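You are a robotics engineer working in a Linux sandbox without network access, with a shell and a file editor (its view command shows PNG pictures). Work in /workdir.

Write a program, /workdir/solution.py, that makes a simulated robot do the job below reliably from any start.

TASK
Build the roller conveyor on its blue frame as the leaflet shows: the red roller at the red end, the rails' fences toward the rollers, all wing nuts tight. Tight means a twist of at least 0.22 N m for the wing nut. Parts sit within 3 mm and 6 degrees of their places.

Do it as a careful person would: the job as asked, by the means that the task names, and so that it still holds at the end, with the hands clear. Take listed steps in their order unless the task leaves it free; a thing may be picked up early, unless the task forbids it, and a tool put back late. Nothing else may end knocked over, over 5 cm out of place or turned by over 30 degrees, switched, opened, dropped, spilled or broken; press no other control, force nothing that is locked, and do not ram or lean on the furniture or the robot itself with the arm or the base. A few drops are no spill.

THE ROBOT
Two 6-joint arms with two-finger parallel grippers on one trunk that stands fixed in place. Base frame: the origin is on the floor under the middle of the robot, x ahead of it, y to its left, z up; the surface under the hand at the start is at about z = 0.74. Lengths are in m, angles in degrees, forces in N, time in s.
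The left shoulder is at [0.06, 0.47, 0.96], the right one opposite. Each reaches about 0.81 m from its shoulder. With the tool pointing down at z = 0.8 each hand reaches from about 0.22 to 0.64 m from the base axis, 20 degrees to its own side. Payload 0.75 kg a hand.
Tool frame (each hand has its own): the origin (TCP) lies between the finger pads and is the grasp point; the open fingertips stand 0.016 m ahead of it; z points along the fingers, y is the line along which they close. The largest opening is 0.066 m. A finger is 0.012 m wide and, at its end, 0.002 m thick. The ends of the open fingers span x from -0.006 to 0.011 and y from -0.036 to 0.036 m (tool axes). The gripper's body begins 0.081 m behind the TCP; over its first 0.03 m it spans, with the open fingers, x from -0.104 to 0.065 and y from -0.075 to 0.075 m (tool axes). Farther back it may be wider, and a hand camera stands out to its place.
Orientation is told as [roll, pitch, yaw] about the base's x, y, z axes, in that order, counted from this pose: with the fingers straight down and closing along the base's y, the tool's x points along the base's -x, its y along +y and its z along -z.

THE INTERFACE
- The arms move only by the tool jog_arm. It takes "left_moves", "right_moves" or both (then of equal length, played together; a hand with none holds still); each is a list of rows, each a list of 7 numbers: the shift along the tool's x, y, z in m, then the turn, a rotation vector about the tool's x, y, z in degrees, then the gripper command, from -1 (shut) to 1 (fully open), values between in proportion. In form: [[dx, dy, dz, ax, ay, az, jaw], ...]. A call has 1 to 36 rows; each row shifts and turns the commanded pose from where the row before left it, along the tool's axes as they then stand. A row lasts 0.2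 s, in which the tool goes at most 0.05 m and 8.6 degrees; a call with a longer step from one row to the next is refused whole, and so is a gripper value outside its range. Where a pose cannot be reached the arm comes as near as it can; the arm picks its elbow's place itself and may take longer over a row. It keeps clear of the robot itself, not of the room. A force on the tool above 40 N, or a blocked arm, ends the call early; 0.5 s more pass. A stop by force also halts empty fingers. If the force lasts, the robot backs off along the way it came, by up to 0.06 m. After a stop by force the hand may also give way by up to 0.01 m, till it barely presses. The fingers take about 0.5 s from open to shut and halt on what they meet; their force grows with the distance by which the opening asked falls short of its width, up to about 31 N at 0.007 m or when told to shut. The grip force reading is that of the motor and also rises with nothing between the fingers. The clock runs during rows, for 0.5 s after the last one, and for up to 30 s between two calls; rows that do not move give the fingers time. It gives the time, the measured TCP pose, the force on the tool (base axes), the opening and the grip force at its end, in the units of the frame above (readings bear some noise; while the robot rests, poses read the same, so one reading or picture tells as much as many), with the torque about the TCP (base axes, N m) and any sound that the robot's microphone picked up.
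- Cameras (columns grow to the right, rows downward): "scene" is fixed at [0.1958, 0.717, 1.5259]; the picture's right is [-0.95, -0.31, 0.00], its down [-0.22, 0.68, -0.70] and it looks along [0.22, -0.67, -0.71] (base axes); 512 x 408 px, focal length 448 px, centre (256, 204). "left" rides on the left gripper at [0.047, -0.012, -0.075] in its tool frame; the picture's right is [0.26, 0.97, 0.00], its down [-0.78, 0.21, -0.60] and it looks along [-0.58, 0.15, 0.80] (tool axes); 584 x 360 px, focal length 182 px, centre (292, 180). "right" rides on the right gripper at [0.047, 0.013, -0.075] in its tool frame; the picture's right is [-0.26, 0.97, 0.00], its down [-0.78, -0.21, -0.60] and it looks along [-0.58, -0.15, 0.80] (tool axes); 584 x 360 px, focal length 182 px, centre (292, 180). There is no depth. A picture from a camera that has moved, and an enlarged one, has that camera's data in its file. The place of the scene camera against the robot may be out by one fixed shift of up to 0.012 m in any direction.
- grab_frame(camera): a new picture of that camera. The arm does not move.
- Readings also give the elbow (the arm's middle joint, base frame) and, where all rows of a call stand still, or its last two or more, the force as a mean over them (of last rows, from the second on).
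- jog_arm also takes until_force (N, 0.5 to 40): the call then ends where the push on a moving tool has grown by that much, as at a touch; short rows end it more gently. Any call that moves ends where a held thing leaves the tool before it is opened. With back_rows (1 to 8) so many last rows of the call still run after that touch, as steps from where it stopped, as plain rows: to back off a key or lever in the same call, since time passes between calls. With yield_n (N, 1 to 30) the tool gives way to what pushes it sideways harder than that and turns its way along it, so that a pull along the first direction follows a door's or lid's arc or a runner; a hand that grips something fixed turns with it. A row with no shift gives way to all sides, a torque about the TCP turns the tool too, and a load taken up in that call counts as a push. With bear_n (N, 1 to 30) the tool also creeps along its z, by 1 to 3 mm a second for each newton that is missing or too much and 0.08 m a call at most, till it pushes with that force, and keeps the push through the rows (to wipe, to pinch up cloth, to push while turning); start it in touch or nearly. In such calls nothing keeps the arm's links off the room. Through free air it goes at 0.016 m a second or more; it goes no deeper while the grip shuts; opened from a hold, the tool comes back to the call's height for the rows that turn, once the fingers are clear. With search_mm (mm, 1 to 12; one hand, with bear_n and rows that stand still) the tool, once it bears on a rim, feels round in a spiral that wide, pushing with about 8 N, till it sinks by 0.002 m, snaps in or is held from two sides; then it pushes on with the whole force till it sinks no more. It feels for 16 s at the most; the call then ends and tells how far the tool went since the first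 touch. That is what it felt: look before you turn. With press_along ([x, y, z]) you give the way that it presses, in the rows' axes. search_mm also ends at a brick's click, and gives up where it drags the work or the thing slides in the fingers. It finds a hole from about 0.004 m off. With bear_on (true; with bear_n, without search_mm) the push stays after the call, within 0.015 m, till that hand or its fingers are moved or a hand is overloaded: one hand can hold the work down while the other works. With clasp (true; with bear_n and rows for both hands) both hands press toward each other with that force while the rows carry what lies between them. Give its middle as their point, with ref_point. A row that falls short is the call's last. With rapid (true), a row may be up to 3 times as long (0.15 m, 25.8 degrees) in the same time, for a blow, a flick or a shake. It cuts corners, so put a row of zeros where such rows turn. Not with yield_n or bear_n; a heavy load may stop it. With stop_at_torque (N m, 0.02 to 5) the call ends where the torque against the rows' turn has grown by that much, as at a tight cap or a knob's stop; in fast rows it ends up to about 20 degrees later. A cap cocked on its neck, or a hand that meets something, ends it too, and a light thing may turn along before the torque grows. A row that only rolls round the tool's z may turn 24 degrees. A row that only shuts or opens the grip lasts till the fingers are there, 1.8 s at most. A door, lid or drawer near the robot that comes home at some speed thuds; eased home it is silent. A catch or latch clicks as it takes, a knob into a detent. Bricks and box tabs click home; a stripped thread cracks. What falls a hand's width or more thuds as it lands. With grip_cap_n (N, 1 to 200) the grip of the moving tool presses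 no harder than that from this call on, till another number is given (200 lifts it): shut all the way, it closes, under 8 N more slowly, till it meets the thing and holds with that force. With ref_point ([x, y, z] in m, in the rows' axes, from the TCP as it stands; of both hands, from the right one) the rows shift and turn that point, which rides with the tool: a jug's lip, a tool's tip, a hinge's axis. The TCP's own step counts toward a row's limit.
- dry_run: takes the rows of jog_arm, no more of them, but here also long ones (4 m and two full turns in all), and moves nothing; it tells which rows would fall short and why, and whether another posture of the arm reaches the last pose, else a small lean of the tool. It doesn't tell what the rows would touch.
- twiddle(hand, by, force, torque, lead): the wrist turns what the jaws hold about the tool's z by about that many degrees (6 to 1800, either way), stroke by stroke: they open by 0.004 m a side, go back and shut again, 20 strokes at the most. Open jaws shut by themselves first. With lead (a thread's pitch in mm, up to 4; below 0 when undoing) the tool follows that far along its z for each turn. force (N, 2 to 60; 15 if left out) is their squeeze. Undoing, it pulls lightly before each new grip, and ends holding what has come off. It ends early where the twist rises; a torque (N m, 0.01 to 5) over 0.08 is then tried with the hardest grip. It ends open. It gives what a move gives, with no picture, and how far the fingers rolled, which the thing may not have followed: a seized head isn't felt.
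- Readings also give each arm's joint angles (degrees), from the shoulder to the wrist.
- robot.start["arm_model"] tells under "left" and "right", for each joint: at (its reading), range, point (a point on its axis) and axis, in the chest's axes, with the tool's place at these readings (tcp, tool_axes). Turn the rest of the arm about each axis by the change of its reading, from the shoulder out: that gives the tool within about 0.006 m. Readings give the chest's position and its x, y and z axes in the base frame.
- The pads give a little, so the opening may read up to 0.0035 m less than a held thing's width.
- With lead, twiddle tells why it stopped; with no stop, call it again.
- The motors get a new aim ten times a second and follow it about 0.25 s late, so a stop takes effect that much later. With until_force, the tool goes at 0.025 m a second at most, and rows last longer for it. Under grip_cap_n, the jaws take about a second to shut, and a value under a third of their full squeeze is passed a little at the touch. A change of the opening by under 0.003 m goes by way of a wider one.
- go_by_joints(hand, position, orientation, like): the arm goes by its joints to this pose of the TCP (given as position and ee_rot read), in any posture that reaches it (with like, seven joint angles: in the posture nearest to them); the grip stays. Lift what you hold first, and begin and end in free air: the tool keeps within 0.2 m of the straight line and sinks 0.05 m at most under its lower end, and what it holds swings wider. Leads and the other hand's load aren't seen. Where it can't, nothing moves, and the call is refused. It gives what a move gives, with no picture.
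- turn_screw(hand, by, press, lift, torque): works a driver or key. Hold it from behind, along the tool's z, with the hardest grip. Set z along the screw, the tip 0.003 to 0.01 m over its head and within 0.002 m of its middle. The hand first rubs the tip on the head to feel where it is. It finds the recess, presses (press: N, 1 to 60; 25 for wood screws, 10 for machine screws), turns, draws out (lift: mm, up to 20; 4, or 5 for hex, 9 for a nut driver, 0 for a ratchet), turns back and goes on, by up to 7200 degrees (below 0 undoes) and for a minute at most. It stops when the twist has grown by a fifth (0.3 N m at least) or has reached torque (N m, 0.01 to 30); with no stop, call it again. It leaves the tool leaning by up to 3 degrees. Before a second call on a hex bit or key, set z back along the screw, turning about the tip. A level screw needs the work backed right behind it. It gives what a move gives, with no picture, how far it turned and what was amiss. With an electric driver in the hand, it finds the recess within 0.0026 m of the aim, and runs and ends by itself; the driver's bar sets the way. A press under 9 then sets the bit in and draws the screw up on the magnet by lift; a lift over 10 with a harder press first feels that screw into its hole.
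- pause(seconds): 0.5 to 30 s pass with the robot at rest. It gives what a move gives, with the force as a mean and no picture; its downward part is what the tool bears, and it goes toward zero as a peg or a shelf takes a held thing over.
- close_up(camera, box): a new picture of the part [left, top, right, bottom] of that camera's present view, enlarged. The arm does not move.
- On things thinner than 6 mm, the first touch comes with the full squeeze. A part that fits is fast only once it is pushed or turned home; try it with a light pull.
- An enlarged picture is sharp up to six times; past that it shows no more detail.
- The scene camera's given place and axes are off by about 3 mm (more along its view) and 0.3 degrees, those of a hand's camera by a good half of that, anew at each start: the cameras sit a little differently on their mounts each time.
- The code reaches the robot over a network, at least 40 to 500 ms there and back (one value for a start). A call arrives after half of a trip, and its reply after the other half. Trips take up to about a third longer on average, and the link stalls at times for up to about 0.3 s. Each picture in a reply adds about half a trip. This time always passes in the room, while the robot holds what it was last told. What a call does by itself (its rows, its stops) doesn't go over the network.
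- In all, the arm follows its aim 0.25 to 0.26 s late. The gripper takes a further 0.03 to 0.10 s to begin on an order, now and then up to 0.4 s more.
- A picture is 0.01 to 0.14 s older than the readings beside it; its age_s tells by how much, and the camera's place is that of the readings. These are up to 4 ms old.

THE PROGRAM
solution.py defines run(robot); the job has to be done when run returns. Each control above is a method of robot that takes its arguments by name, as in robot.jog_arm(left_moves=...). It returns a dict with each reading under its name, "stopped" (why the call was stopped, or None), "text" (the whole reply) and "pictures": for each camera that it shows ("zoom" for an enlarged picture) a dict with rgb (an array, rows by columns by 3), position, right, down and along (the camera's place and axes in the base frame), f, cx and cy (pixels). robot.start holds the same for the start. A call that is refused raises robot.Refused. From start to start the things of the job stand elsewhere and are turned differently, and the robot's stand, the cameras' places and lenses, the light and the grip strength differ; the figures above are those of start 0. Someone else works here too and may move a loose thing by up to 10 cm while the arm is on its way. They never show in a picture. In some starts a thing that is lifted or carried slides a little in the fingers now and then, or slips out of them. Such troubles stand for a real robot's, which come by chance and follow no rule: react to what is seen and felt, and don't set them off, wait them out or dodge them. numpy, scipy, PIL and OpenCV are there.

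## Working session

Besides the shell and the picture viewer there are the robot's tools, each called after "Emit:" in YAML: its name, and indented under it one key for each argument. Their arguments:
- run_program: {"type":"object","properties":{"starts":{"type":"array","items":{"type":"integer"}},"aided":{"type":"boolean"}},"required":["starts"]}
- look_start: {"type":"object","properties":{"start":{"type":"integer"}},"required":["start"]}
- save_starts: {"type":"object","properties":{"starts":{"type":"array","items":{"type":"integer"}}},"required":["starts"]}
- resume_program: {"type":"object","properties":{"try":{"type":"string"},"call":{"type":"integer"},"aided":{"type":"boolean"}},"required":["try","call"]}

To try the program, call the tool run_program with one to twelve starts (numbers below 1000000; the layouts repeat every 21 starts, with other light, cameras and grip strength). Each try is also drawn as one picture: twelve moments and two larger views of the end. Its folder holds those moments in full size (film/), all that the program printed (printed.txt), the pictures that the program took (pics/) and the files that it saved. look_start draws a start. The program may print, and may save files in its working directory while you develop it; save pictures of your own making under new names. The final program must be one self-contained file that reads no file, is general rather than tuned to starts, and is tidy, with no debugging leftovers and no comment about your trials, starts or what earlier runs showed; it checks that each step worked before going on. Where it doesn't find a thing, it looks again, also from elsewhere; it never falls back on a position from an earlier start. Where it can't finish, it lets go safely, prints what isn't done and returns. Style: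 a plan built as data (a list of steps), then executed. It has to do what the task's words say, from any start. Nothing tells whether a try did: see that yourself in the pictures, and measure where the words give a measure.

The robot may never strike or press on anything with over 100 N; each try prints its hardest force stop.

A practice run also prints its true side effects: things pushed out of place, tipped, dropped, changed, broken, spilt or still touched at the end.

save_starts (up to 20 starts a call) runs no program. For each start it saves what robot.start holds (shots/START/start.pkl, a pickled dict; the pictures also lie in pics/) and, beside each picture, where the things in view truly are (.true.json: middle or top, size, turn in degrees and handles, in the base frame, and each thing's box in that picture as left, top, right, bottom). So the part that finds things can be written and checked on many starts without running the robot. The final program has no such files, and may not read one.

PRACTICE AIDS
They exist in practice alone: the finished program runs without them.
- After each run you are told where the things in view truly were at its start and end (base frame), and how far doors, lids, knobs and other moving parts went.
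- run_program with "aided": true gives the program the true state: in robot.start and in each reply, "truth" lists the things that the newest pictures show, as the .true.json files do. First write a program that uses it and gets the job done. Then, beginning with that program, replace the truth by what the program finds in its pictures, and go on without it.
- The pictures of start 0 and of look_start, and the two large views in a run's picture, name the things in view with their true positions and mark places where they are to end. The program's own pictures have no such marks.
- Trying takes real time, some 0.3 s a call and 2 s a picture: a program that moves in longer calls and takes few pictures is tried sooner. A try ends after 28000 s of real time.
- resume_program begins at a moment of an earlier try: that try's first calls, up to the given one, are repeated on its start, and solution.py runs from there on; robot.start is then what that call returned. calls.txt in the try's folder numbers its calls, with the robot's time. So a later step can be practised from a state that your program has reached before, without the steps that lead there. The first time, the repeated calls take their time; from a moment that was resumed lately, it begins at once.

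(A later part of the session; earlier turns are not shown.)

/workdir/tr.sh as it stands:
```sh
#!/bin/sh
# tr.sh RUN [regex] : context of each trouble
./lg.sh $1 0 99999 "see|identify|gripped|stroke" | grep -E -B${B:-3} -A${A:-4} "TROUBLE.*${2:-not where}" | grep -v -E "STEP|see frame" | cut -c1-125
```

```bash
cd /workdir; cat src/b_*.py; cat src/h_*.py
```

```text
# ---------------------------------------------------------------- the kit

# T: the tool's pose in the part's axes; width: of the part between the shut fingers; span: what the open fingers
# must clear; cost: how much less sure this grip is; fitting: whether the part can be put into the conveyor with it;
# spin: by how many degrees the part may turn about its own z as the fingers shut.
Grip = namedtuple("Grip", "T width span cost fitting spin")

# colour: what to search the pictures for; rests: how it can lie, the usual way first;
# twins: the turns that leave it looking the same; entry: how far it sinks after it first meets the frame.
Kind = namedtuple("Kind", "name shape colour rests twins grips entry")

# A part's place in the conveyor, in the frame's axes.
Seat = namedtuple("Seat", "kind T")

BUSH_Z, ROLLER_Z, NUT_Z = 32.0, 49.4, FRAME_TOP + RAIL_THICKNESS
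TILTS = list(range(-50, 51, 5))
ALL_ROUND = TILTS + [side * tilt for side in BOTH for tilt in (65, 80, 90, 105, 125, 135, 155)] + [180]


def grips(place, depth, yaws, width, tilts=TILTS, fitting=-1, cost=0.0, span=0.0, spin=0.0):
    """Grips with the fingertips that deep past a place, tilted about the line along which the fingers close."""
    return [Grip(place @ rz(yaw * DEG) @ ry(np.pi + tilt * DEG) @ pose(*(depth * UP - FINGERTIP)),
                 width, max(width, span), cost, abs(tilt) <= fitting, spin) for yaw in yaws for tilt in tilts]


def frame_grips(end, fenced):
    """Grips that keep the hand over one half of the frame: on the near post, or on the near rail's fence."""
    point, width = ((10.5 - STUD_X, end * 95, FRAME_TOP + 12), 3) if fenced else ((-STUD_X, end * STUD_Y, 38), 23.3)
    return [grip for grip in grips(pose(*point), 0, (-90, 90), width)
            if end * grip.T[1, 2] < 0.01 and (end * apply(grip.T, PALM.corners)[:, 1]).min() > 22]


def lying(shape, turn):
    return raised(turn, -apply(turn, shape.corners)[:, 2].min())


def kinds():
    half_turns, far = [pose(), rz(np.pi)], [tilt for tilt in TILTS if abs(tilt) >= 30]
    frame, bush, roller, rail, nut = frame_shape(), bush_shape(), roller_shape(), rail_shape(), nut_shape()
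    yield Kind("frame", frame, "blue", [pose()], [pose()], [], 0)
    yield Kind("saddle bush", bush, "grey",
               [lying(bush, turn) for turn in (pose(), rx(np.pi / 2), ry(np.pi / 2), rx(np.pi))], half_turns,
               grips(pose(0, 0, 12.5), 3.5, [0], 14.1, ALL_ROUND, fitting=35)
               + grips(pose(0, 0, 14), 2.5, [90], 25.8, ALL_ROUND, cost=0.2)
               + grips(pose(0, 0, 19), 1, (-25, 0, 25), 14.1, far, cost=1.5, span=24, spin=12)
               + grips(pose(0, 0, 19), 1, (70, 90, 110), 25.8, far, cost=1.5, span=30, spin=10), FRAME_TOP - BUSH_Z)
    for name, colour in (("steel roller", "grey"), ("red roller", "red")):
        yield Kind(name, roller, colour, [pose(z=35), pose(z=20)],
                   [turn @ rx(spin * DEG) for turn in half_turns for spin in range(-15, 16, 5)],
                   grips(pose(0, 0, 0), 8, [0], 40, fitting=30), FRAME_TOP + 4 - ROLLER_Z)
    yield Kind("guide rail", rail, "yellow", [pose(), lying(rail, rx(-np.pi / 2))], [pose()],
               grips(pose(0, 10.5, 12), 0, (0, 180), 3, fitting=35), STUD_TOP - FRAME_TOP)
    on_side = [rx(np.pi / 2) @ rz(side * 15 * DEG) for side in BOTH] + [rx(124 * DEG)]
    yield Kind("wing nut", nut, "grey", [lying(nut, turn) for turn in [pose()] + on_side], half_turns,
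               [Grip(rz(-14 * DEG) @ pose(z=3 + FINGERTIP[2]) @ ry(np.pi), 16, 16, 0, True, 5)]
               + grips(pose(0, 0, 6.5), 2.5, (-14, 14), 16, cost=0.1, spin=5)
               + grips(pose(0, 0, 13.4), 5, [90], 38, cost=0.6, spin=3)
               + grips(pose(0, 0, 6.5), 2.5, (-38, 38), 16, far, cost=1.5, span=27, spin=15)
               + grips(pose(0, 0, 11), 0, (75, 90, 105), 37, far, cost=2.5, span=39, spin=8)
               + grips(pose(0, 0, 13.4), 2.5, [90], 38, (-145, -125, -105, 105, 125, 145), cost=2.5)
               + grips(ry(35 * DEG) @ pose(3.5, 0, 18.5), 3, (-90, 90), 9, ALL_ROUND, cost=1.5)
               + grips(ry(35 * DEG) @ pose(3.5, 0, 17), 1, (-90, 90), 9, (-105, -90, 90, 105), cost=2.5)
               + grips(pose(0, -8, 5.3) @ rx(np.pi / 2), 5.5, (0, 180), 10.6, cost=1.5), 3.5)


FRAME, BUSH, STEEL_ROLLER, RED_ROLLER, RAIL, NUT = kinds()
NUT_GRIP = NUT.grips[0]

BUSH_SEATS = [Seat(BUSH, pose(side * NOTCH_X, y, BUSH_Z) @ rz(np.pi / 2)) for y in NOTCH_YS for side in BOTH]
STEEL_SEATS = [Seat(STEEL_ROLLER, pose(0, y, ROLLER_Z)) for y in NOTCH_YS[1:]]
RED_SEAT = Seat(RED_ROLLER, pose(0, NOTCH_YS[0], ROLLER_Z))
RAIL_SEATS = [Seat(RAIL, pose(-side * STUD_X, 0, FRAME_TOP) @ rz(-side * np.pi / 2)) for side in BOTH]
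RED_END_NUTS, BLUE_END_NUTS = ([Seat(NUT, pose(-side * STUD_X, end * STUD_Y, NUT_Z)) for side in BOTH] for end in BOTH)
ROLLER_SEATS = [RED_SEAT] + STEEL_SEATS
SEATS = BUSH_SEATS + ROLLER_SEATS + RAIL_SEATS + BLUE_END_NUTS + RED_END_NUTS
KIT = [FRAME] + [RAIL] * 2 + [RED_ROLLER] + [STEEL_ROLLER] * 3 + [BUSH] * 8 + [NUT] * 4


def seated(kind, T, seat):
    """Whether a part at T sits in that place. A nut may be anywhere on its stud, and a roller turned about its axle."""
    T = inv(seat) @ T
    if kind is NUT:
        return norm(T[:2, 3]) < 8 and abs(T[2, 3]) < STUD_TOP - NUT_Z and T[2, 2] > 0.99
    upright = T[2, 2] > np.cos(6 * DEG) or kind.shape is RED_ROLLER.shape
    in_line = max((T @ twin)[0, 0] for twin in kind.twins) > np.cos(6 * DEG)
    return norm(T[:3, 3] - 0.7 * UP) < 3 and upright and in_line


# ---------------------------------------------------------------- choosing grips and routes

# One carry by one arm. hold: the tool's pose in the thing's axes; goal: the thing's pose at the end.
Leg = namedtuple("Leg", "cost arm grip hold goal", defaults=[np.inf] + [None] * 4)
FINGER_ROOM, ARM_GIVE = 12.0, 20.0
RAIL_BERTH = Shape(RAIL.shape.solids + [box(about(0, 25), about(10.5, 21), (0, 30))], 30)
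TRUNK = np.array(box((TRUNK_FRONT - 40, TRUNK_FRONT), range(-600, 601, 30), [TRUNK_TOP]))


def best_of(legs):
    return min([Leg(), *legs], key=lambda leg: leg.cost)


def cheapest(bounds, evaluate, limit=None):
    """Works choices out in the order of their costs' lower bounds; returns the result whose first item is least."""
    best = Leg()
    for flat in np.argsort(bounds, axis=None)[:limit]:
        if bounds.flat[flat] >= best[0] - 0.02:
            break
        best = min(best, evaluate(*np.unravel_index(flat, bounds.shape)), key=lambda result: result[0])
    return best


def crowding(tool, opening, obstacles):
    """What it costs that the hand comes near other things: infinite if it would touch them."""
    hand = [(PALM, tool)] + [(shape, tool @ pose(y=side * opening / 2)) for side, shape in zip(BOTH, FINGERS)]
    gap = np.inf
    for shape, T in hand:
        margin = 4 * (shape is PALM)
        if apply(T, shape.corners)[:, 2].min() < margin:
            return np.inf
        near = obstacles[norm(obstacles - apply(T, shape.middle)) < shape.radius + 12]
        if len(near):
            gap = min(gap, shape.distance(apply(inv(T), near)).min() - margin)
    return ramp(gap, 7, 1) if gap > 1 else np.inf


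class Planner(Scout):
    """Works out which arm takes a thing, by which grip and by way of which place."""

    def __init__(self, robot):
        super().__init__(robot)
        self.variety = 0.0

    def obstacles(self, but):
        others = [thing for thing in self.known(but) if thing.parent is not but]
        return np.vstack([TRUNK, self.leaflet] + [apply(thing.world(), thing.shape.outposts) for thing in others])

    def strains(self, arm, poses, twins, holds):
        """The strain of holding a thing at these poses, by pose, twin and hold."""
        tools = (np.array(poses)[:, None] @ np.array(twins))[:, :, None] @ np.array(holds)
        strains, downward = np.full(tools.shape[:3], np.inf), tools[..., 2, 2] < -0.55
        if downward.any():
            strains[downward] = arm.strain(tools[downward])
        return strains

    def holds(self, thing, place, obstacles, fitting):
        """The good ways to hold a thing at a place."""
        twins, legs = thing.kind.twins, []
        for arm, grip in product(self.arms, thing.kind.grips):
            if grip.fitting or not fitting:
                costs = self.strains(arm, [place], twins, [grip.T]).ravel() + grip.cost
                costs += self.variety * self.random.random(len(twins))
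                legs.append(cheapest(costs, lambda t: Leg(
                    costs[t] + crowding(place @ twins[t] @ grip.T, grip.span + FINGER_ROOM, obstacles),
                    arm, grip, twins[t] @ grip.T)))
        least = best_of(legs).cost
        return [leg for leg in legs if leg.cost < least + 3]

    def route(self, thing, goals, extra=0.0, fitting=False, onward=None):
        """The best carry to one of the goals, each with an extra cost; taking it on from there by one of the onward
        holds counts too."""
        obstacles, twins = self.obstacles(thing), thing.kind.twins
        ends = [self.holds(thing, thing.T, obstacles, fitting)]
        if onward is not None:
            ends.append(onward)
        if not len(goals) or not all(ends):
            return Leg()
        extra = extra + self.variety * self.random.random(len(goals))
        bounds = [np.dstack([leg.cost + self.strains(leg.arm, goals, twins, [leg.grip.T]) for leg in legs]) for legs in ends]

        def carry(end, g):
            def by(t, k):
                leg = ends[end][k]
                tool = goals[g] @ twins[t] @ leg.grip.T
                cost = bounds[end][g, t, k] + crowding(tool, leg.grip.span + FINGER_ROOM, obstacles)
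                return leg._replace(cost=cost, goal=tool @ inv(leg.hold))
            return cheapest(bounds[end][g], by)

        def to(g):
            legs = [carry(end, g) for end in range(len(ends))]
            return legs[0]._replace(cost=extra[g] + sum(leg.cost for leg in legs))
        return cheapest(extra + sum(bound.min((1, 2)) for bound in bounds), to, 400)

    def handhold(self, arm, distance):
        """The easiest grip on the arm's own end of the frame for sliding it that far."""
        obstacles, legs = self.obstacles(self.frame), []
        for grip in frame_grips(arm.side * np.sign(self.frame.T[1, 1]), self.occupant(RAIL_SEATS[-1])):
            tools = [self.frame.T @ pose(x=x) @ grip.T for x in (0, distance)]
            pulling = pose(*self.frame.T[:3, 0] * np.sign(distance) * ARM_GIVE) @ tools[1]
            cost = sum(crowding(tool, grip.span + FINGER_ROOM, obstacles) for tool in tools)
            cost += arm.strain(np.array([tools[0], pulling])).sum()
            legs.append(Leg(cost + self.variety * self.random.random(), arm, grip, grip.T))
        return best_of(legs)

    def zone(self, xs, half_y):
        """The map's cells in a rectangle that is given in the frame's axes."""
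        return fill(footprint([]), [(apply(self.frame.T, box(xs, about(0, half_y), [0]))[:, :2] - MAP_CORNER) / CELL])

    def lying_in(self, zone):
        return [thing for thing in self.known(self.frame) if not thing.parent
                and (zone & footprint([(RAIL_BERTH if thing.kind is RAIL else thing.shape, thing.T)])).any()]

    def spots(self, thing, barred=0, tilt=pose()):
        """Poses in which a thing has room on the bare table."""
        yaws, margin, step = ([90], 9, (4, 1)) if thing.kind is RAIL else (range(0, 180, 30), 16, (6, 6))
        if tilt[2, 2] < 1:
            yaws = range(0, 360, 45)
        taken = self.cradle | barred | footprint([(other.shape, other.world()) for other in self.known(thing)])
        half, found = int((norm(thing.shape.corners).max() + margin) / CELL) + 2, []
        for yaw in yaws:
            turn = rz(yaw * DEG) @ lying(thing.shape, tilt)
            outlines = [apply(turn, solid)[:, :2] / CELL + half for solid in thing.shape.solids]
            stamp = fill(np.zeros((2 * half + 1,) * 2, np.uint8), outlines, margin / CELL)
            room = cv2.erode(self.table & ~taken, stamp, borderValue=0) & (MAP_POINTS[..., 0] < 660)
            found += [pose(*place) @ turn for place in MAP_POINTS[::step[0], ::step[1]][room[::step[0], ::step[1]] > 0]]
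        return np.reshape(found, (-1, 4, 4))

    def relay(self, thing, onward, barred=0):
        """A carry to a spot from which one of these holds can take the thing on; its cost is that of the whole way."""
        spots = self.spots(thing, barred)
        return self.route(thing, spots, norm(spots[:, :3, 3] - thing.T[:3, 3]) / 1500, onward=onward)

    def park(self, thing, barred=0, drift=(0, 0)):
        """A carry to an easy spot nearby. A fallen thing is stood up there, or nearly so, or else laid down such that
        the next grip can do that."""
        def carry(tilt):
            spots, angle = self.spots(thing, barred, tilt), np.arccos(tilt[2, 2])
            way = spots[:, :2, 3] - thing.T[:2, 3]
            remote = ramp(np.min([norm(spots[:, :2, 3] - arm.shoulder[:2]) for arm in self.arms], 0), 530, 680)
            righting = [Leg(grip.cost, arm, grip, grip.T) for arm, grip in product(self.arms, thing.kind.grips)
                        if 27 * DEG < angle - np.arccos(-grip.T[2, 2]) < 47 * DEG] if angle > 45 * DEG else None
            return self.route(thing, spots, angle + norm(way) / 300 + 6 * remote - way @ drift, onward=righting)

        if thing.T[2, 2] > 0.9 or thing.shape is RED_ROLLER.shape:
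            return carry(pose())
        rests = thing.kind.rests
        for tilts in ([pose(), rx(28 * DEG), rx(-28 * DEG), ry(28 * DEG)], rests[1:3], rests[3:]):
            leg = best_of(map(carry, tilts))
            if leg.arm:
                break
        return leg

    def in_the_way(self, distance):
        reach = distance + 12 * np.sign(distance)
        return self.lying_in(self.zone((min(reach, 0) - FRAME_HALF_X, max(reach, 0) + FRAME_HALF_X),
                                       FRAME_HALF_Y + 6 * (distance != 0)))

    def clearing(self, distance, but=None):
        """Where to park the things that are in the way if the frame slides that far; None if it cannot be done."""
        low, high = min(distance, 0) - FRAME_HALF_X, max(distance, 0) + FRAME_HALF_X
        too_near = distance < 0 and self.frame.T[0, 3] + low < max(MAP_POINTS[self.table > 0][:, 0].min() + 5,
                                                                   TRUNK_FRONT + 56)
        if distance and (too_near or (self.zone((low, high), FRAME_HALF_Y + 3) & self.cradle).any()):
            return None
        things = sorted(self.in_the_way(distance), key=lambda thing: (thing.kind is RAIL, -thing.T[0, 3] * distance))
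        starts = {thing: thing.T for thing in things if thing is not but}
        for aside in (0, 1, -1):
            moves = []
            for thing in starts:
                leg = self.park(thing, self.zone((low - 6, high + 6), FRAME_HALF_Y + 6),
                                (thing.kind is RAIL) * np.array([-0.1, aside / 150]))
                if not leg.arm:
                    break
                moves.append((thing, leg.goal))
                thing.T = leg.goal
            for thing, T in starts.items():
                thing.T = T
            if len(moves) == len(starts):
                return moves
        return None
```

```bash
cd /workdir; cat src/i_*.py
```

```text
# ---------------------------------------------------------------- handling

EMPTY = 1.0
HOVER = 42.0
LIGHT_PUSH, LIGHT_LIFT = 9.0, 3.0  # N
SLIDE_IN_HAND = np.array([0.4, 0.15, 0.4, 0.6, 1.2, 0.6])
NUT_PITCH, PAST_WINGS = 1.5, 46.0
TIGHT = 0.48  # N m as read; the reading holds up to about 0.15 N m of the joints' own friction


class Handler(Planner):
    """Picks things up, sets them down and fits them."""

    def lose(self, thing):
        thing.known = False
        raise Trouble(f"the {thing.kind.name} is not where it was thought to be")

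    def reach_round(self, thing, leg, opening):
        """Brings the open fingers round a thing."""
        arm = leg.arm
        self.travel(arm, raised(thing.world() @ leg.hold, HOVER), opening)
        if not self.look(arm, thing):
            self.lose(thing)
        arm.settle(raised(thing.world() @ leg.hold, HOVER), FINGERTIP, (2.5, 2.5, 15))
        if thing.kind is RAIL and not self.look_at_end(arm, thing):
            self.lose(thing)
        arm.line(raised(thing.world() @ leg.hold, 1))
        self.look(arm, thing, 0)
        arm.settle(thing.world() @ leg.hold, FINGERTIP, (1, 1, 1.5))

    def close_on(self, thing, leg):
        if not leg.arm:
            raise Trouble(f"the {thing.kind.name} cannot be gripped")
        self.reach_round(thing, leg, leg.grip.span + FINGER_ROOM)
        leg.arm.grip(0)
        LOG(1, 'gripped', leg.arm.opening, leg.arm.reply[leg.arm.name + '_finger_force'])  #DEV
        if not max(EMPTY, leg.grip.width - 3.5) < leg.arm.opening < leg.grip.span + 1.5:
            leg.arm.release(leg.grip.span + FINGER_ROOM)
            self.lose(thing)

    def see_hold(self, arm, thing):
        """Sees how the thing lies in the fingers now."""
        if arm.opening < EMPTY:
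            raise Trouble(f"the {thing.kind.name} has slipped out")
        return self.look(arm, thing, SLIDE_IN_HAND, 8 * SLIDE_IN_HAND)

    def check_hold(self, arm, thing):
        if not self.see_hold(arm, thing):
            raise Trouble(f"the {thing.kind.name} is not seen in the fingers")

    def pick(self, thing, leg):
        LOG(0, 'pick', thing.kind.name, thing.world()[:3, 3].round(), leg.arm and (leg.arm.name + ' cost %.2f lean %.0f w %.0f to %s' % (leg.cost, np.arccos(-(thing.world() @ leg.hold)[2, 2]) / DEG, leg.grip.width, leg.goal[:3, 3].round())))  #DEV
        self.close_on(thing, leg)
        thing.origin, thing.hold = thing.world(), leg.hold
        thing.hand_over(leg.arm.tool, inv(leg.hold), (1, 0, 1, 0, 1, 0), (0.6, 0.4, 1, 2, 3, 1.5))
        self.belief.blur(thing, variances((0, 0, 0, 0, 0, leg.grip.spin)))
        leg.arm.line(raised(leg.arm.tool.world(), 30))
        self.see_hold(leg.arm, thing)

    def let_go(self, arm, thing, parent, ideal, free, spread):
        thing.hand_over(parent, ideal, free, spread)
        arm.release(arm.opening + FINGER_ROOM)
        arm.line(raised(arm.tool.world(), HOVER))
        if not self.look(arm, thing):
            self.lose(thing)

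    def workable(self, arm, thing, tool):
        return np.isfinite(arm.strain(tool) + crowding(tool, arm.opening, self.obstacles(thing)))

    def landing(self, arm, thing, goal):
        """The tool's pose for setting a thing down. If it has turned in the fingers, the hand makes up for as much of
        that as it has room for."""
        for share in (1, 0.7, 0.4, 0):
            tool = goal @ moved(thing.hold, share * between(thing.hold, inv(thing.T)))
            x, y, _ = apply(goal, thing.shape.middle) - apply(tool @ thing.T, thing.shape.middle)
            tool = pose(x, y, apply(goal, thing.shape.corners)[:, 2].min() - apply(tool, self.load(arm))[:, 2].min()) @ tool
            if self.workable(arm, thing, raised(tool, 1)):
                break
        return tool

    def set_down(self, arm, thing, goal):
        self.travel(arm, raised(self.landing(arm, thing, goal), 35))
        self.see_hold(arm, thing)
        tool = self.landing(arm, thing, goal)
        arm.line(raised(tool, 3))
        arm.inch(UP * (tool[2, 3] - arm.tool.world()[2, 3] - 2.5), touching=True)
        self.let_go(arm, thing, None, goal, (1, 1, 0, 0, 0, 1), on_table(1.5, 2))

    def shift(self, thing, leg):
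        self.pick(thing, leg)
        self.set_down(leg.arm, thing, leg.goal)

    def way_in(self, thing, seat):
        """What is left of the held thing's way into a place in the frame, and whether it is as good as there."""
        way = (self.frame.T @ seat - thing.world())[:3, 3]
        return way, way[2] > -min(4, thing.kind.entry / 2)

    def sink(self, arm, thing, seat):
        """Lowers the held thing with a light push, working it sideways where it catches, till it goes no farther."""
        stalled = 0
        for _ in range(16):
            (x, y, z), home = self.way_in(thing, seat)
            if stalled > (1 if home else 3):
                return
            down = 4 - z if home else np.clip(0.8 * (LIGHT_PUSH - arm.force()[2]), -2, 7)
            arm.inch(np.array([x, y, 0]) * (1 + stalled / 2) - down * UP, touching=True)
            LOG(1, 'down', self.way_in(thing, seat)[0], between(thing.world(), self.frame.T @ seat)[3:] / DEG, arm.force())  #DEV
            stalled = 0 if self.way_in(thing, seat)[0][2] > z + 1 else stalled + 1

    def lower_into(self, arm, thing, seat):
        """Lines the held thing up over a place in the frame and lowers it till it bears there."""
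        def goal(height):
            tool = self.frame.T @ seat @ inv(thing.T)
            if norm(between(thing.hold, inv(thing.T))[3:5]) > 10 * DEG and not self.workable(arm, thing, tool):
                raise Trouble(f"the {thing.kind.name} has turned too far in the fingers")
            return raised(tool, thing.kind.entry + height)

        self.travel(arm, goal(16))
        for _ in range(5):
            for height, within in ((9, (1.5, 1.5, 4)), (4.5, (0.5, 0.5, 3))):
                self.check_hold(arm, thing)
                if not self.look(arm, self.frame) and height == 9:
                    arm.line(goal(120))
                    if not self.look(arm, self.frame):
                        self.lose(self.frame)
                    arm.line(goal(height))
                if norm(between(arm.tool.world(), goal(0))[3:]) > 0.7 * DEG:
                    arm.line(goal(height))
                arm.settle(goal(height), thing.T[:3, 3], within)
            self.sink(arm, thing, seat)
            self.check_hold(arm, thing)
            way, home = self.way_in(thing, seat)
            if home:
                return
            LOG(0, 'BLOCKED', way)  #DEV
            arm.line(raised(arm.tool.world(), thing.kind.entry + 9 + way[2]))
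        raise Trouble(f"the {thing.kind.name} does not go in")

    def insert(self, thing, leg):
        seat = self.nearest_seat(thing.kind, leg.goal)
        self.lower_into(leg.arm, thing, seat)
        if thing.shape is RED_ROLLER.shape:
            self.work_midway(leg.arm, thing)
        self.let_go(leg.arm, thing, self.frame, seat, (0, 0, 1, 0, 0, 0), (1, 1, 2, 2, 2, 2))
        LOG(0, 'fitted', thing.kind.name, between(seat, thing.T) / [1, 1, 1, DEG, DEG, DEG])  #DEV
        if not self.confirm_seat(thing):
            self.lose(thing)

    def work_midway(self, arm, roller):
        """Works the gripped roller along its axle till it lies midway between its bushes."""
        in_hand = (inv(arm.tool.world()) @ roller.world())[:3, 3]
        arm.inch(UP, touching=True)
        for _ in range(12):
            off = apply(inv(self.frame.T) @ arm.tool.world(), in_hand)[0]
            LOG(1, 'centre', apply(inv(self.frame.T) @ arm.tool.world(), in_hand), arm.force())  #DEV
            if abs(off) < 0.8:
                return
            arm.shift_aim([-1.5 * np.sign(off) * self.frame.T[:3, 0]])

    def off_centre(self, roller):
        """Looks from above how far a fitted roller has wandered along its axle."""
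        arm = self.nearest_arm(roller.world()[:2, 3])
        self.view(arm, roller.world()[:2, 3], 240)
        if not self.look(arm, self.frame):
            self.lose(self.frame)
        if not self.look(arm, roller, (2, 0.2, 0.2, 0, 0, 0), *PART_DOUBTS):
            raise Trouble(f"the {roller.kind.name} is not seen in its place")
        LOG(0, 'off', roller.kind.name, roller.T[:3, 3])  #DEV
        return abs(roller.T[0, 3])

    def start_nut(self, nut, leg):
        """Sets the held nut on its stud, turns it onto the thread and tries it with a light pull."""
        arm, top = leg.arm, self.nearest_seat(NUT, leg.goal)
        top = raised(top, STUD_TOP - NUT.entry - NUT_Z)
        self.lower_into(arm, nut, top @ rz(arm.solve(self.frame.T @ top @ inv(nut.T))[5] + 145 * DEG))
        arm.roll(290 * DEG)
        self.check_hold(arm, nut)
        height = nut.world()[2, 3]
        arm.inch(3 * UP, touching=True)
        LOG(0, 'started', (inv(self.frame.T) @ nut.world() - top)[:3, 3], 'rose', nut.world()[2, 3] - height, arm.reply[arm.name + '_ft_force'], 'in tool', nut.T[:3, 3])  #DEV
        if nut.world()[2, 3] > max(height + 1.5, top[2, 3] + 1):
            raise Trouble("the wing nut has not taken the thread")
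        nut.hand_over(self.frame, top, (0, 0, 1, 0, 0, 1), (0.1, 0.1, 1, 0.5, 0.5, 6))
        arm.release(PAST_WINGS)

    def tighten(self, nut):
        """Runs a nut down by half turns, with the fingers on its hub between the wings, and pulls it tight."""
        def grips_of(arm):
            holds = [twin @ NUT_GRIP.T for twin in NUT.twins]
            return min(holds, key=lambda hold: abs(arm.solve(nut.world() @ hold)[5] + 70 * DEG))

        arm = min(self.arms, key=lambda arm: arm.strain(nut.world() @ grips_of(arm)) - 2 * (arm in self.out))
        if norm(arm.tool.world()[:3, 3] - nut.world()[:3, 3]) > 30:
            self.reach_round(nut, Leg(0, arm, NUT_GRIP, grips_of(arm)), PAST_WINGS)
        for stroke in range(36):
            arm.roll(arm.solve(nut.world() @ grips_of(arm))[5] - arm.q[5], 23)
            self.see_nut(arm, nut, stroke % 3 == 0)
            arm.settle(nut.world() @ grips_of(arm), FINGERTIP * UP, (1.1, 1.1, 1.5))
            arm.grip(0)
            if not 12 < arm.opening < 19:
                arm.release(PAST_WINGS)
                self.lose(nut)
            before = arm.q[5]
            tight = arm.roll(min(np.pi, 150 * DEG - before), stop_at_torque=0.2) and self.pull_tight(arm)
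            nut.T = raised(nut.T, (before - arm.q[5]) / (2 * np.pi) * NUT_PITCH) @ rz(before - arm.q[5] + 15 * DEG * tight)
            LOG(1, 'stroke', nut.T[2, 3], arm.twist(), arm.opening, arm.reply[arm.name + '_ft_force'])  #DEV
            arm.release(PAST_WINGS)
            if tight:
                self.see_nut(arm, nut, True)
                arm.line(raised(arm.tool.world(), HOVER))
                LOG(0, 'tight', stroke, nut.T[2, 3])  #DEV
                if nut.T[2, 3] < NUT_Z + 2.7:
                    return
                raise Trouble("the wing nut is stiff before it is down")
        raise Trouble("the wing nut does not get tight")

    def see_nut(self, arm, nut, with_frame):
        """Sees how far the nut has got, and where the frame has crept to meanwhile."""
        self.frame.loosen(on_table(1.5, 0.4))
        if with_frame:
            self.look(arm, self.frame)
        if not self.look(arm, nut, (0.1, 0.1, 0.5, 0, 0, 6), (2, 2, 2, 0, 0, 25)):
            self.lose(nut)

    def pull_tight(self, arm):
        """Turns on in small steps; tells whether the twist has stood above the mark twice running."""
        twists = [0]
        for _ in range(16):
            if min(twists[-2:]) > TIGHT or arm.q[5] > JOINT_MAX[5]:
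                break
            arm.roll((0.7 if twists[-1] > TIGHT else 2.5) * DEG)
            twists.append(arm.twist())
        LOG(0, 'twists', np.array(twists))  #DEV
        return min(twists[-2:]) > TIGHT

    def slide_frame(self, distance):
        """Walks the frame over the table along its own x. Each hand takes an end, and the one that is behind pulls,
        giving way to whatever pushes it sideways or up."""
        frame, starts = self.frame, {}
        legs, way = [self.handhold(arm, distance) for arm in self.arms], frame.T[:3, 0] * np.sign(distance)
        LOG(0, 'slide', distance, [(leg.cost, leg.arm and (frame.T @ leg.hold)[:3, [0, 2]].T.ravel()) for leg in legs])  #DEV

        def gone(arm):
            return apply(arm.tool.world(), FINGERTIP) - starts[arm]

        try:
            for leg in sorted(legs, key=lambda leg: leg.arm not in self.out):
                self.close_on(frame, leg)
                starts[leg.arm], self.out = apply(leg.arm.tool.world(), FINGERTIP), []
            for _ in range(int(abs(distance) / 2) + 30):
                arm = min(starts, key=lambda arm: gone(arm) @ way)
                if gone(arm) @ way > abs(distance) - 3:
                    break
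                push = arm.force() + LIGHT_LIFT * UP
                step = way * min(gone(arm) @ way + 7, abs(distance) + 1) - gone(arm) + 0.35 * (push - push @ way * way)
                arm.shift_aim([step / 2, step])
                LOG(1, 'slid', arm.name, gone(arm), arm.force(), arm.opening)  #DEV
            else:
                raise Trouble("the frame does not slide")
        finally:
            self.out = list(self.arms)
            for arm in starts:
                frame.put(None, pose(*gone(arm)[:2] / 2) @ frame.T, on_table(3, 2))
                arm.release(arm.opening + FINGER_ROOM)
            for arm in starts:
                arm.line(raised(arm.tool.world(), 60))
        self.overview(arm)
        if not frame.known:
            self.lose(frame)
        LOG(0, 'frame at', between(pose(), frame.T) / [1, 1, 1, DEG, DEG, DEG])  #DEV

    def empty_hands(self):
        """Puts what is held back where it came from."""
        for arm, thing in product(self.arms, self.known()):
            if thing.parent is arm.tool and arm.opening < EMPTY:
                thing.put(None, thing.world(), 0)
                thing.known = False
                arm.grip(FINGER_ROOM)
            elif thing.parent is arm.tool:
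                self.set_down(arm, thing, thing.origin)
```

```bash
cd /workdir; cat lg.sh; ./tr.sh 032_start138; ./tr.sh 032_start119; ./tr.sh 032_start134;  cat runs/032_start138/printed.txt
```

```text
#!/bin/sh
# lg.sh RUN first last [regex]
grep -v STATE /workdir/runs/$1/log.txt | awk -v a=${2:-0} -v b=${3:-99999} '$2>=a && $2<=b' | grep -E "^0${4:+|$4}" | grep -v "STEP.* 0$" | sed 's/np.float64//g;s/  */ /g;s/saddle //;s/guide //g;s/wing //g;s/array//g;s/\[ /[/g;s/\. / /g;s/\.\]/]/g'| cut -c3-${W:-150}
507 744s pick bush [282 -66 0] left cost 0.27 lean 5 w 14 to [524 274 33]
510 756s see bush q 0.00 sh 1.00 chi 0 [0 -0 0] [-0 -0 0]
510 756s see bush q 0.04 sh 0.98 chi 1 [-1 -3.4 0.2] [0.7 -0.1 -0.5]
510 756s TROUBLE the bush is not where it was thought to be
516 765s identify bush [240 -96 0] up [0 0 1] [0.72 0.81 0.84] sh 1.00 other 0.57 126
--
1340 1989s see nut q 0.88 sh 1.00 chi 2 [-1 0.4 1.8] [-0.1 -0.3 -0 ]
1343 1992s see nut q 0.81 sh 1.00 chi 1 [0 0.3 0.3] [0 0 0]
1345 1995s gripped 0.00 23.80
1346 1996s TROUBLE the nut is not where it was thought to be
1352 2008s identify nut [479.2 -145.81 7.51] up [-0.31 0.94 -0.16] [0.71 0.76 0.77] sh 1.00 other 0.32 126
--
1381 2058s see nut q 0.72 sh 0.84 chi 0 [0 -0.3 -0 ] [-0.2 -0.1 -0.6]
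1386 2065s see nut q 0.26 sh 1.00 chi 8 [-4 3.4 -2.3] [0 -0.2 -0.5]
1386 2065s see nut q 0.37 sh 0.91 chi 8 [-0.7 7.6 -6.4] [-0.4 0.8 1.3]
1386 2065s TROUBLE the nut is not where it was thought to be
1392 2073s identify nut [423.71 -137.81 0 ] up [0 0 1] [0.72 0.81 0.82] sh 1.00 other 0.32 126
Trying to lay the other parts ready for the hands that will fit them: the right arm was stopped: stopped in row 8 (right hand): the held thing left the tool; the commanded pose is now the measured one.
Trying to lay the other parts ready for the hands that will fit them: a wing nut is not found.
Trying to lay the other parts ready for the hands that will fit them: a wing nut is not found.
gave up at 10 lay the other parts ready for the hands that will fit them
cpu 1050 s, 195 MB
```

```bash
cd /workdir; for s in 138 119; do echo == $s; grep -n 'TROUBLE' runs/032_start$s/log.txt | cut -c1-200; grep 'pick wing' runs/032_start$s/log.txt | cut -c1-150; done; cat tr.sh; echo; echo "nut picks by width:"; grep -h 'pick wing' runs/02[2-5]*/log.txt runs/032*/log.txt | grep -o ' w [0-9]*' | sort | uniq -c;  echo slips; for f in runs/02[2-5]*/log.txt runs/032*/log.txt; do awk -v f=$f '/ pick /{p=$0} /TROUBLE/&&(/slipped/||/left the tool/){print substr(f,6,12), p, " || ", $2}' $f; done | sed 's/  */ /g' | cut -c1-170
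```

```text
== 138
718:0 591 923s TROUBLE the right arm was stopped: stopped in row 8 (right hand): the held thing left the tool; the commanded pose is now the measured one
1011:0 801 1578s TROUBLE a wing nut is not found
1266:0 983 2298s TROUBLE a wing nut is not found
0 537 810s pick wing nut [ 579. -317.    0.] right cost 2.03 lean 15 w 16 to [426.  24.   0.]
0 557 855s pick wing nut [427.  24.   0.] left cost 0.42 lean 5 w 16 to [426. 168.   0.]
0 575 892s pick wing nut [ 677. -430.    0.] right cost 2.65 lean 15 w 16 to [426.  24.   0.]
== 119
715:0 587 980s TROUBLE the right arm was stopped: stopped in row 5 (right hand): the force on the tool passed its limit at 46 N (the readings are from after the stop); the commanded pose is now the me
734:0 615 1042s TROUBLE the right arm was stopped: stopped in row 5 (right hand): the force on the tool passed its limit at 40 N (the readings are from after the stop); the commanded pose is now the m
0 534 863s pick wing nut [ 584. -410.    0.] right cost 0.93 lean 5 w 16 to [390.   6.   0.]
0 552 902s pick wing nut [389.   6.   0.] left cost 0.38 lean 0 w 16 to [318. 168.   0.]
0 571 941s pick wing nut [ 743. -344.    0.] right cost 6.44 lean 36 w 9 to [390.  24.   0.]
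0 598 1005s pick wing nut [ 749. -342.    0.] right cost 6.05 lean 35 w 9 to [390.  42.  -0.]
0 626 1068s pick wing nut [ 750. -338.    0.] right cost 6.14 lean 35 w 9 to [390.  42.  -0.]
0 649 1113s pick wing nut [426.  54.  -0.] left cost 0.33 lean 0 w 16 to [300. 222.   0.]
0 931 1565s pick wing nut [298. 223.  -0.] left cost 0.70 lean 0 w 16 to [488. 120.  63.]
0 1057 1791s pick wing nut [317. 168.   0.] left cost 0.68 lean 0 w 16 to [337. 116.  62.]
0 1172 1995s pick wing nut [ 462. -296.    0.] right cost 0.69 lean 0 w 16 to [ 495. -176.   63.]
0 1275 2189s pick wing nut [ 535. -299.    0.] right cost 0.71 lean 0 w 16 to [ 342. -179.   63.]
#!/bin/sh
# tr.sh RUN [regex] : context of each trouble
./lg.sh $1 0 99999 "see|identify|gripped|stroke" | grep -E -B${B:-3} -A${A:-4} "TROUBLE.*${2:-not where}" | grep -v -E "STEP|see frame" | cut -c1-125

nut picks by width:
      2  w 11
    350  w 16
      9  w 37
     18  w 38
      4  w 9
slips
025_start53/ 0 871 1260s pick guide rail [ 265. -143. 0.] right cost 1.85 lean 5 w 3 to [303. 74. 60.] || 881
032_start134 0 1298 1914s pick wing nut [ 491. -137. 0.] right cost 0.74 lean 0 w 16 to [248. 21. 62.] || 1311
032_start135 0 613 1066s pick red roller [427. 8. 20.] right cost 0.56 lean 14 w 40 to [ 516. -246. 20.] || 628
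032_start138 0 575 892s pick wing nut [ 677. -430. 0.] right cost 2.65 lean 15 w 16 to [426. 24. 0.] || 591
```

```bash
cd /workdir; cat src/j_*.py; sed -n 95,210p src/d_*.py
```

```text
# ---------------------------------------------------------------- the job

RELAY_COST, ELBOW_ROOM = 1.3, 35


class Builder(Handler):
    """The steps of the job."""

    def slide_clear(self, distance, moves):
        if moves is None:
            raise Trouble("the frame's way cannot be cleared")
        for thing, spot in moves:
            self.shift(thing, self.route(thing, [spot]))
        if distance:
            self.slide_frame(distance)

    def set_free(self):
        """Slides the frame off a part that lies too close against its side to be taken. Where there is no room for
        that, the frame first nudges the part the other way."""
        for thing in self.lying_in(self.zone(about(0, FRAME_HALF_X + 8), FRAME_HALF_Y)):
            x, _, z = apply(inv(self.frame.T) @ thing.T, thing.shape.middle)
            if abs(x) < 20 or z > 30 or self.park(thing).arm:
                continue
            off = ELBOW_ROOM * np.sign(x * (NOTCH_X - abs(x)))
            for distance in (off, -off):
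                moves = self.clearing(distance, thing)
                if moves is not None:
                    self.slide_clear(distance, moves)
                    self.slide_clear(off * (distance != off), [])
                    self.lose(thing)

    def way_back(self):
        return 0 if self.home is None else apply(inv(self.frame.T), self.home)[0]

    def draw_near(self, seats, later=()):
        """Slides the frame toward the robot till these seats and the parts around it are in reach, and, if that is
        cheap, the later seats too."""
        distances = 8 * np.arange(-25, max(0, self.way_back() // 8) + 1)

        def strain(seat):
            places = [self.frame.T @ pose(x=x + 6 * (x != 0)) @ seat.T for x in distances]
            holds = [grip.T for grip in seat.kind.grips if grip.fitting]
            return np.min([self.strains(arm, places, seat.kind.twins, holds) for arm in self.arms], (0, 2, 3))

        def worst(group):
            return np.max([strain(seat) for seat in group], 0, initial=0)

        def hemmed_in(thing):
            def ease(*around):
                obstacles = np.vstack([TRUNK, self.leaflet, *around])
                return min([8] + [leg.cost for leg in self.holds(thing, thing.T, obstacles, False)])
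            body = np.vstack([apply(part.world(), part.shape.outposts)
                              for part in self.known() if self.frame in (part, part.parent)])
            nearer, free = 12 if thing.T[0, 3] > self.frame.T[0, 3] else -6, ease()
            return [0 if thing in self.in_the_way(x)
                    else ease(body + self.frame.T[:3, 0] * (x + nearer * (x != 0))) - free for x in distances]

        def with_clearing(k):
            moves = self.clearing(distances[k])
            return Leg() if moves is None else (costs[k] + 0.15 * len(moves), (distances[k], moves))
        costs = worst(seats) + np.minimum(worst(later), 0.8) + abs(distances) / 400 + 0.4 * (distances != 0)
        for thing in self.lying_in(self.zone(about(0, 400), FRAME_HALF_Y + 30)):
            costs += hemmed_in(thing)
        choice = cheapest(costs, with_clearing)[1]
        if choice is None:
            raise Trouble("the frame cannot be brought within reach")
        LOG(0, 'draw', choice[0], 'strain', worst(seats)[distances == choice[0]], (worst(later) + 0 * distances)[distances == choice[0]], [(t.kind.name, t.T[:2, 3].round(), T[:2, 3].round()) for t, T in choice[1]])  #DEV
        self.slide_clear(*choice)

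    def loose(self, kind):
        return [thing for thing in self.known() if thing.kind is kind and not thing.parent]

    def ready(self, seat):
        """Brings the handiest loose part for a seat to where one hand can take it and fit it."""
        for _ in range(5):
            goal = self.frame.T @ seat.T
            inside = [thing for thing in self.lying_in(self.zone(about(0, FRAME_HALF_X), FRAME_HALF_Y))
                      if thing.kind is seat.kind]
            legs = {thing: self.route(thing, [goal], fitting=True) for thing in inside or self.loose(seat.kind)}
            thing = min(legs, key=lambda thing: (legs[thing].cost, norm(thing.T[:3, 3] - goal[:3, 3])))
            onward = self.holds(thing, goal, self.obstacles(thing), True)
            leg = self.relay(thing, onward) if legs[thing].cost > RELAY_COST else Leg()
            if legs[thing].cost < leg.cost + RELAY_COST:
                return thing, legs[thing]
            if onward and not leg.arm:
                leg = self.park(thing)
            if leg.arm:
                self.shift(thing, leg)
            else:
                self.draw_near([seat])
        raise Trouble(f"no {seat.kind.name} can be brought to its place")

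    def pass_over(self, thing, arm):
        """Gets a part to where that arm can take it for fitting, out of the frame's way if there is room."""
        lane = self.zone((-400, FRAME_HALF_X), FRAME_HALF_Y + 6)
        onward = [Leg(0, arm, grip, grip.T) for grip in thing.kind.grips if grip.fitting]
        for _ in range(5):
            at_hand = any(leg.arm is arm for leg in self.holds(thing, thing.T, self.obstacles(thing), True))
            aside = thing not in self.lying_in(lane)
            leg = Leg() if at_hand and aside else self.relay(thing, onward, lane)
            if at_hand and not leg.arm:
                return
            if aside and leg.cost > 2 * RELAY_COST:
                leg = self.relay(thing, onward)
            self.shift(thing, leg if leg.arm else self.park(thing))
        raise Trouble(f"the {thing.kind.name} cannot be passed to the {arm.name} hand")

    def share_out(self):
        """Passes parts from hand to hand while the frame's inside, which both hands reach, is still free."""
        right, left = self.arms
        for nut in sorted(self.loose(NUT), key=lambda nut: norm(nut.T[:2, 3] - right.shoulder[:2]))[len(RED_END_NUTS):]:
            self.pass_over(nut, left)
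        for roller in self.loose(RED_ROLLER):
            if self.route(roller, [self.frame.T @ RED_SEAT.T], fitting=True).cost > 2.5 + self.variety:
                self.pass_over(roller, right)
        self.slide_clear(0, self.clearing(0))

    def fit(self, seat):
        if not self.occupant(seat):
            thing, leg = self.ready(seat)
            self.pick(thing, leg)
            SAVE(self, 'held')  #DEV
            (self.start_nut if seat.kind is NUT else self.insert)(thing, leg)

    def fasten(self, seat):
        self.fit(seat)
        self.tighten(self.occupant(seat))

    def push_back(self):
        for _ in range(3):
            distance = self.way_back()
            if distance < 30:
                return
            self.slide_clear(distance - 15, self.clearing(distance - 15))
        raise Trouble("the frame is not back in its place")

    def centre(self, seat):
        roller = self.occupant(seat)
        if not self.holds(roller, roller.world(), self.obstacles(roller), True):
            self.draw_near([seat])
        leg = best_of(self.holds(roller, roller.world(), self.obstacles(roller), True))
        self.close_on(roller, leg)
        try:
            self.work_midway(leg.arm, roller)
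        finally:
            leg.arm.release(leg.arm.opening + FINGER_ROOM)
        roller.T = pose(x=-roller.T[0, 3]) @ roller.T

    def centre_rollers(self):
        for allowed in (1.4, 1.8, 2, 2.2):
            strays = [seat for seat in ROLLER_SEATS if self.off_centre(self.occupant(seat)) > allowed]
            if not strays:
                return
            for seat in strays:
                self.centre(seat)
            self.push_back()
        raise Trouble("a roller does not stay midway between its bushes")

    def stand_clear(self):
        for arm in self.out:
            self.withdraw(arm)

    def carry_out(self, step, attempts):
        """Tries a step till it works, with more varied grips and places each time. Tells whether it did."""
        vain_searches = 0
        for attempt in range(attempts):
            self.variety = 0.5 * max(0, attempt - 1)
            LOG(0, 'STEP', [s is step for s in PLAN].index(True), step.text, attempt)  #DEV
            try:
                self.empty_hands()
                if attempt and self.home is not None:
                    self.overview(self.out[0])
                    self.find_all([self.frame] if step.always else self.things)
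                    if not step.always:
                        self.set_free()
                step.action(self, *step.arguments)
                SAVE(self, [s is step for s in PLAN].index(True))  #DEV
                return True
            except (Trouble, self.robot.Refused, ArithmeticError, ValueError) as trouble:
                print(f"Trying to {step.text}: {trouble}.")
                LOG(0, 'TROUBLE', trouble)  #DEV
                vain_searches += isinstance(trouble, NotFound)
                if vain_searches == 2:
                    break
        return False


# always: the step tidies up, so it is taken even if the building has failed, and nothing else depends on it.
Step = namedtuple("Step", "text action arguments always", defaults=[(), False])
PLAN = [
    Step("find the frame and the parts", Builder.survey),
    Step("bring the frame within reach", Builder.draw_near, (SEATS[:-4], SEATS[-4:])),
    *[Step("set a saddle bush into its notch", Builder.fit, [seat]) for seat in BUSH_SEATS],
    Step("lay the other parts ready for the hands that will fit them", Builder.share_out),
    *[Step("lay a steel roller into its bushes", Builder.fit, [seat]) for seat in STEEL_SEATS],
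    Step("lay the red roller in at the red end", Builder.fit, [RED_SEAT]),
    *[Step("put a guide rail over its studs", Builder.fit, [seat]) for seat in RAIL_SEATS],
    Step("bring the blue end within reach", Builder.draw_near, [BLUE_END_NUTS]),
    *[Step("screw a wing nut tight at the blue end", Builder.fasten, [seat]) for seat in BLUE_END_NUTS],
    Step("bring the red end within reach", Builder.draw_near, [RED_END_NUTS]),
    *[Step("screw a wing nut tight at the red end", Builder.fasten, [seat]) for seat in RED_END_NUTS],
    Step("slide the conveyor back to where the frame stood", Builder.push_back, always=True),
    Step("centre the rollers between their bushes", Builder.centre_rollers),
    Step("take the hands away", Builder.stand_clear, always=True),
]
ATTEMPTS = 8


def run(robot):
    cv2.setNumThreads(1)
    builder, undone = Builder(robot), []
    for step in PLAN:
        possible = step.always or all(failed.always for failed in undone)
        if not (possible and builder.carry_out(step, ATTEMPTS)):
            undone.append(step)
    print("Not done: " + "; ".join(step.text for step in undone) + "." if undone else "The conveyor is built.")
    def solve(self, T):
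        return joints_for(self.shoulder, T @ inv(self.tool.T), LONGEST_REACH)[0]

    def strain(self, T):
        """How awkward tool poses are for this arm: infinite where it cannot work in them."""
        q, reach = joints_for(self.shoulder, T)
        able = ((q > JOINT_MIN) & (q < JOINT_MAX)).all(-1) & (reach < LONGEST_REACH - 8)
        lean = np.arccos(np.clip(-T[..., 2, 2], -1, 1))
        cost = (lean / (30 * DEG)) ** 2 + ramp(reach, 550, 590) ** 2 + 0.3 * (q[..., 5] / np.pi) ** 2
        return np.where(able, cost, np.inf)

    def send(self, aims, jaw, **options):
        """Plays one row for each aim. Tells why the robot stopped early, if it did."""
        self.jaw = float(np.clip(jaw, 0, WIDEST))
        for first in range(0, len(aims), 36):
            batch = aims[first:first + 36]
            poses = [chain(self.shoulder, aim)[0] for aim in [self.aim] + batch]
            rows = [(between(at, to) / [1000, 1000, 1000, DEG, DEG, DEG]).tolist() + [2 * self.jaw / WIDEST - 1]
                    for at, to in zip(poses, poses[1:])]
            self.read(self.robot.jog_arm(**{self.name + "_moves": rows}, **options))
            self.aim = batch[-1]
            if self.reply["stopped"] or "out of reach" in self.reply["text"]:
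                self.aim = self.joints.reading - self.SAG
                return self.reply["stopped"] or "out of reach"
        return None

    def play(self, aims, jaw):
        reason = self.send(aims + aims[-1:], jaw)
        if reason:
            raise Trouble(f"the {self.name} arm was stopped: {reason}")

    def take_up_slack(self, went):
        """After a free move, each joint that went somewhere trails its aim by about its whole slack."""
        lead = np.clip(self.aim + self.SAG - self.joints.reading, -self.SLACK, self.SLACK)
        trailing = np.where(abs(went) > 0.12 * DEG, self.SLACK * np.sign(went), lead)
        self.aim = self.joints.reading - self.SAG + 0.6 * lead + 0.4 * trailing

    def glide(self, path, jaw=None, speed=40.0, touching=False):
        """Goes through a list of joint angles, at `speed` mm a row at most."""
        aims, at, aim = [], self.q, self.aim
        for goal in path:
            end = goal - self.joints.offset - self.SAG + self.SLACK * np.clip((goal - at) / (0.2 * DEG), -1, 1)
            T, axes = chain(self.shoulder, (at + goal) / 2)
            motion = adjoint(inv(T)) @ axes @ (end - aim)
            count = int(max(norm(motion[:3]) / speed, norm(motion[3:]) / (7 * DEG))) + 1
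            aims += list(np.linspace(aim, end, count + 1)[1:])
            last, at, aim = at, goal, end
        if len(aims) > 1:
            aims.insert(-1, 0.7 * aims[-1] + 0.3 * aims[-2])
        self.play(aims, self.jaw if jaw is None else jaw)
        if not touching:
            self.take_up_slack(self.q - last)

    def shift_aim(self, shifts):
        T = chain(self.shoulder, self.aim)[0]
        self.play([joints_for(self.shoulder, pose(*by) @ T)[0] for by in shifts], self.jaw)

    def inch(self, by, touching=False):
        """Shifts the tool a little, by the shift of the aim that does it best through the joints' slack.

        Where it may touch, it takes up the slack first, so as to go straight. Against something fixed it presses,
        the harder the longer the shift is.
        """
        J = adjoint(pose(*-self.joints.T[:3, 3])) @ self.joints.axes
        shifts, before = self.TRIAL_SHIFTS + by, self.q
        lead = self.aim + self.SAG - self.joints.reading + shifts @ np.linalg.inv(J)[:, :3].T
        miss = (lead - np.clip(lead, -self.SLACK, self.SLACK)) @ J[:3].T - by
        best = shifts[(norm(miss * [1, 1, 0.5]) ** 2 + 0.001 * norm(shifts) ** 2).argmin()]
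        self.shift_aim([best - rest * by for rest in ((0.9, 0.6, 0.3, 0) if touching else [0])])
        LOG(2, 'inch', by, 'cmd', best, 'went', J[:3] @ (self.q - before), 'F', self.reply[self.name + '_ft_force'])  #DEV
        if not touching:
            self.take_up_slack(self.q - before)

    def line(self, T, jaw=None, **options):
        """Goes straight to a tool pose."""
        start = self.tool.world()
        way = between(start, T)
        count = int(norm(way[:3]) / 12) + 1
        self.glide([self.solve(moved(start, way * (k + 1) / count)) for k in range(count)], jaw, **options)

    def settle(self, T, point, within):
        """Works a point, given in tool axes, to where it would be with the tool at T. Patience widens the tolerance."""
        for patience in (1, 1, 1, 1, 1, 1, 1.2, 1.4, 1.6, 1.8, 2, 2.3, 2.6, 3, 3.5, 4):
            miss = apply(T, point) - apply(self.tool.world(), point)
            if norm(miss / within) < patience:
                LOG(1, 'settle', patience, miss, between(self.tool.world(), T)[3:] / DEG)  #DEV
                return
            if norm(miss) > 30:
                break
            self.inch(0.85 * miss)
        raise Trouble(f"the {self.name} hand does not get to its place")

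    def roll(self, angle, degrees_a_row=15, **options):
        """Turns the last joint alone. Tells whether it was stopped."""
        count = int(abs(angle) / (degrees_a_row * DEG)) + 1
        return bool(self.send(list(np.linspace(self.aim, self.aim + np.eye(6)[5] * angle, count + 1)[1:]),
                              self.jaw, **options))

    def force(self):
        return np.array(self.reply[self.name + "_ft_force"])

    def twist(self):
        """The torque against a clockwise turn of a hand that points down, in N m."""
        return self.reply[self.name + "_moment"][2]

    def grip(self, width):
        self.send([self.aim] * 3, width)

    def release(self, width):
        """Stops pushing and opens the fingers."""
        T, slack = (chain(self.shoulder, q)[0] for q in (self.aim, self.joints.reading - self.SAG))
        if norm(between(T, slack)[:3]) > 25:
            self.send(list(np.linspace(self.aim, self.joints.reading - self.SAG, 9)), self.jaw)
            T = slack
        T[:3, 3] = slack[:3, 3]
        self.send([joints_for(self.shoulder, T)[0]] * 3, width)
```

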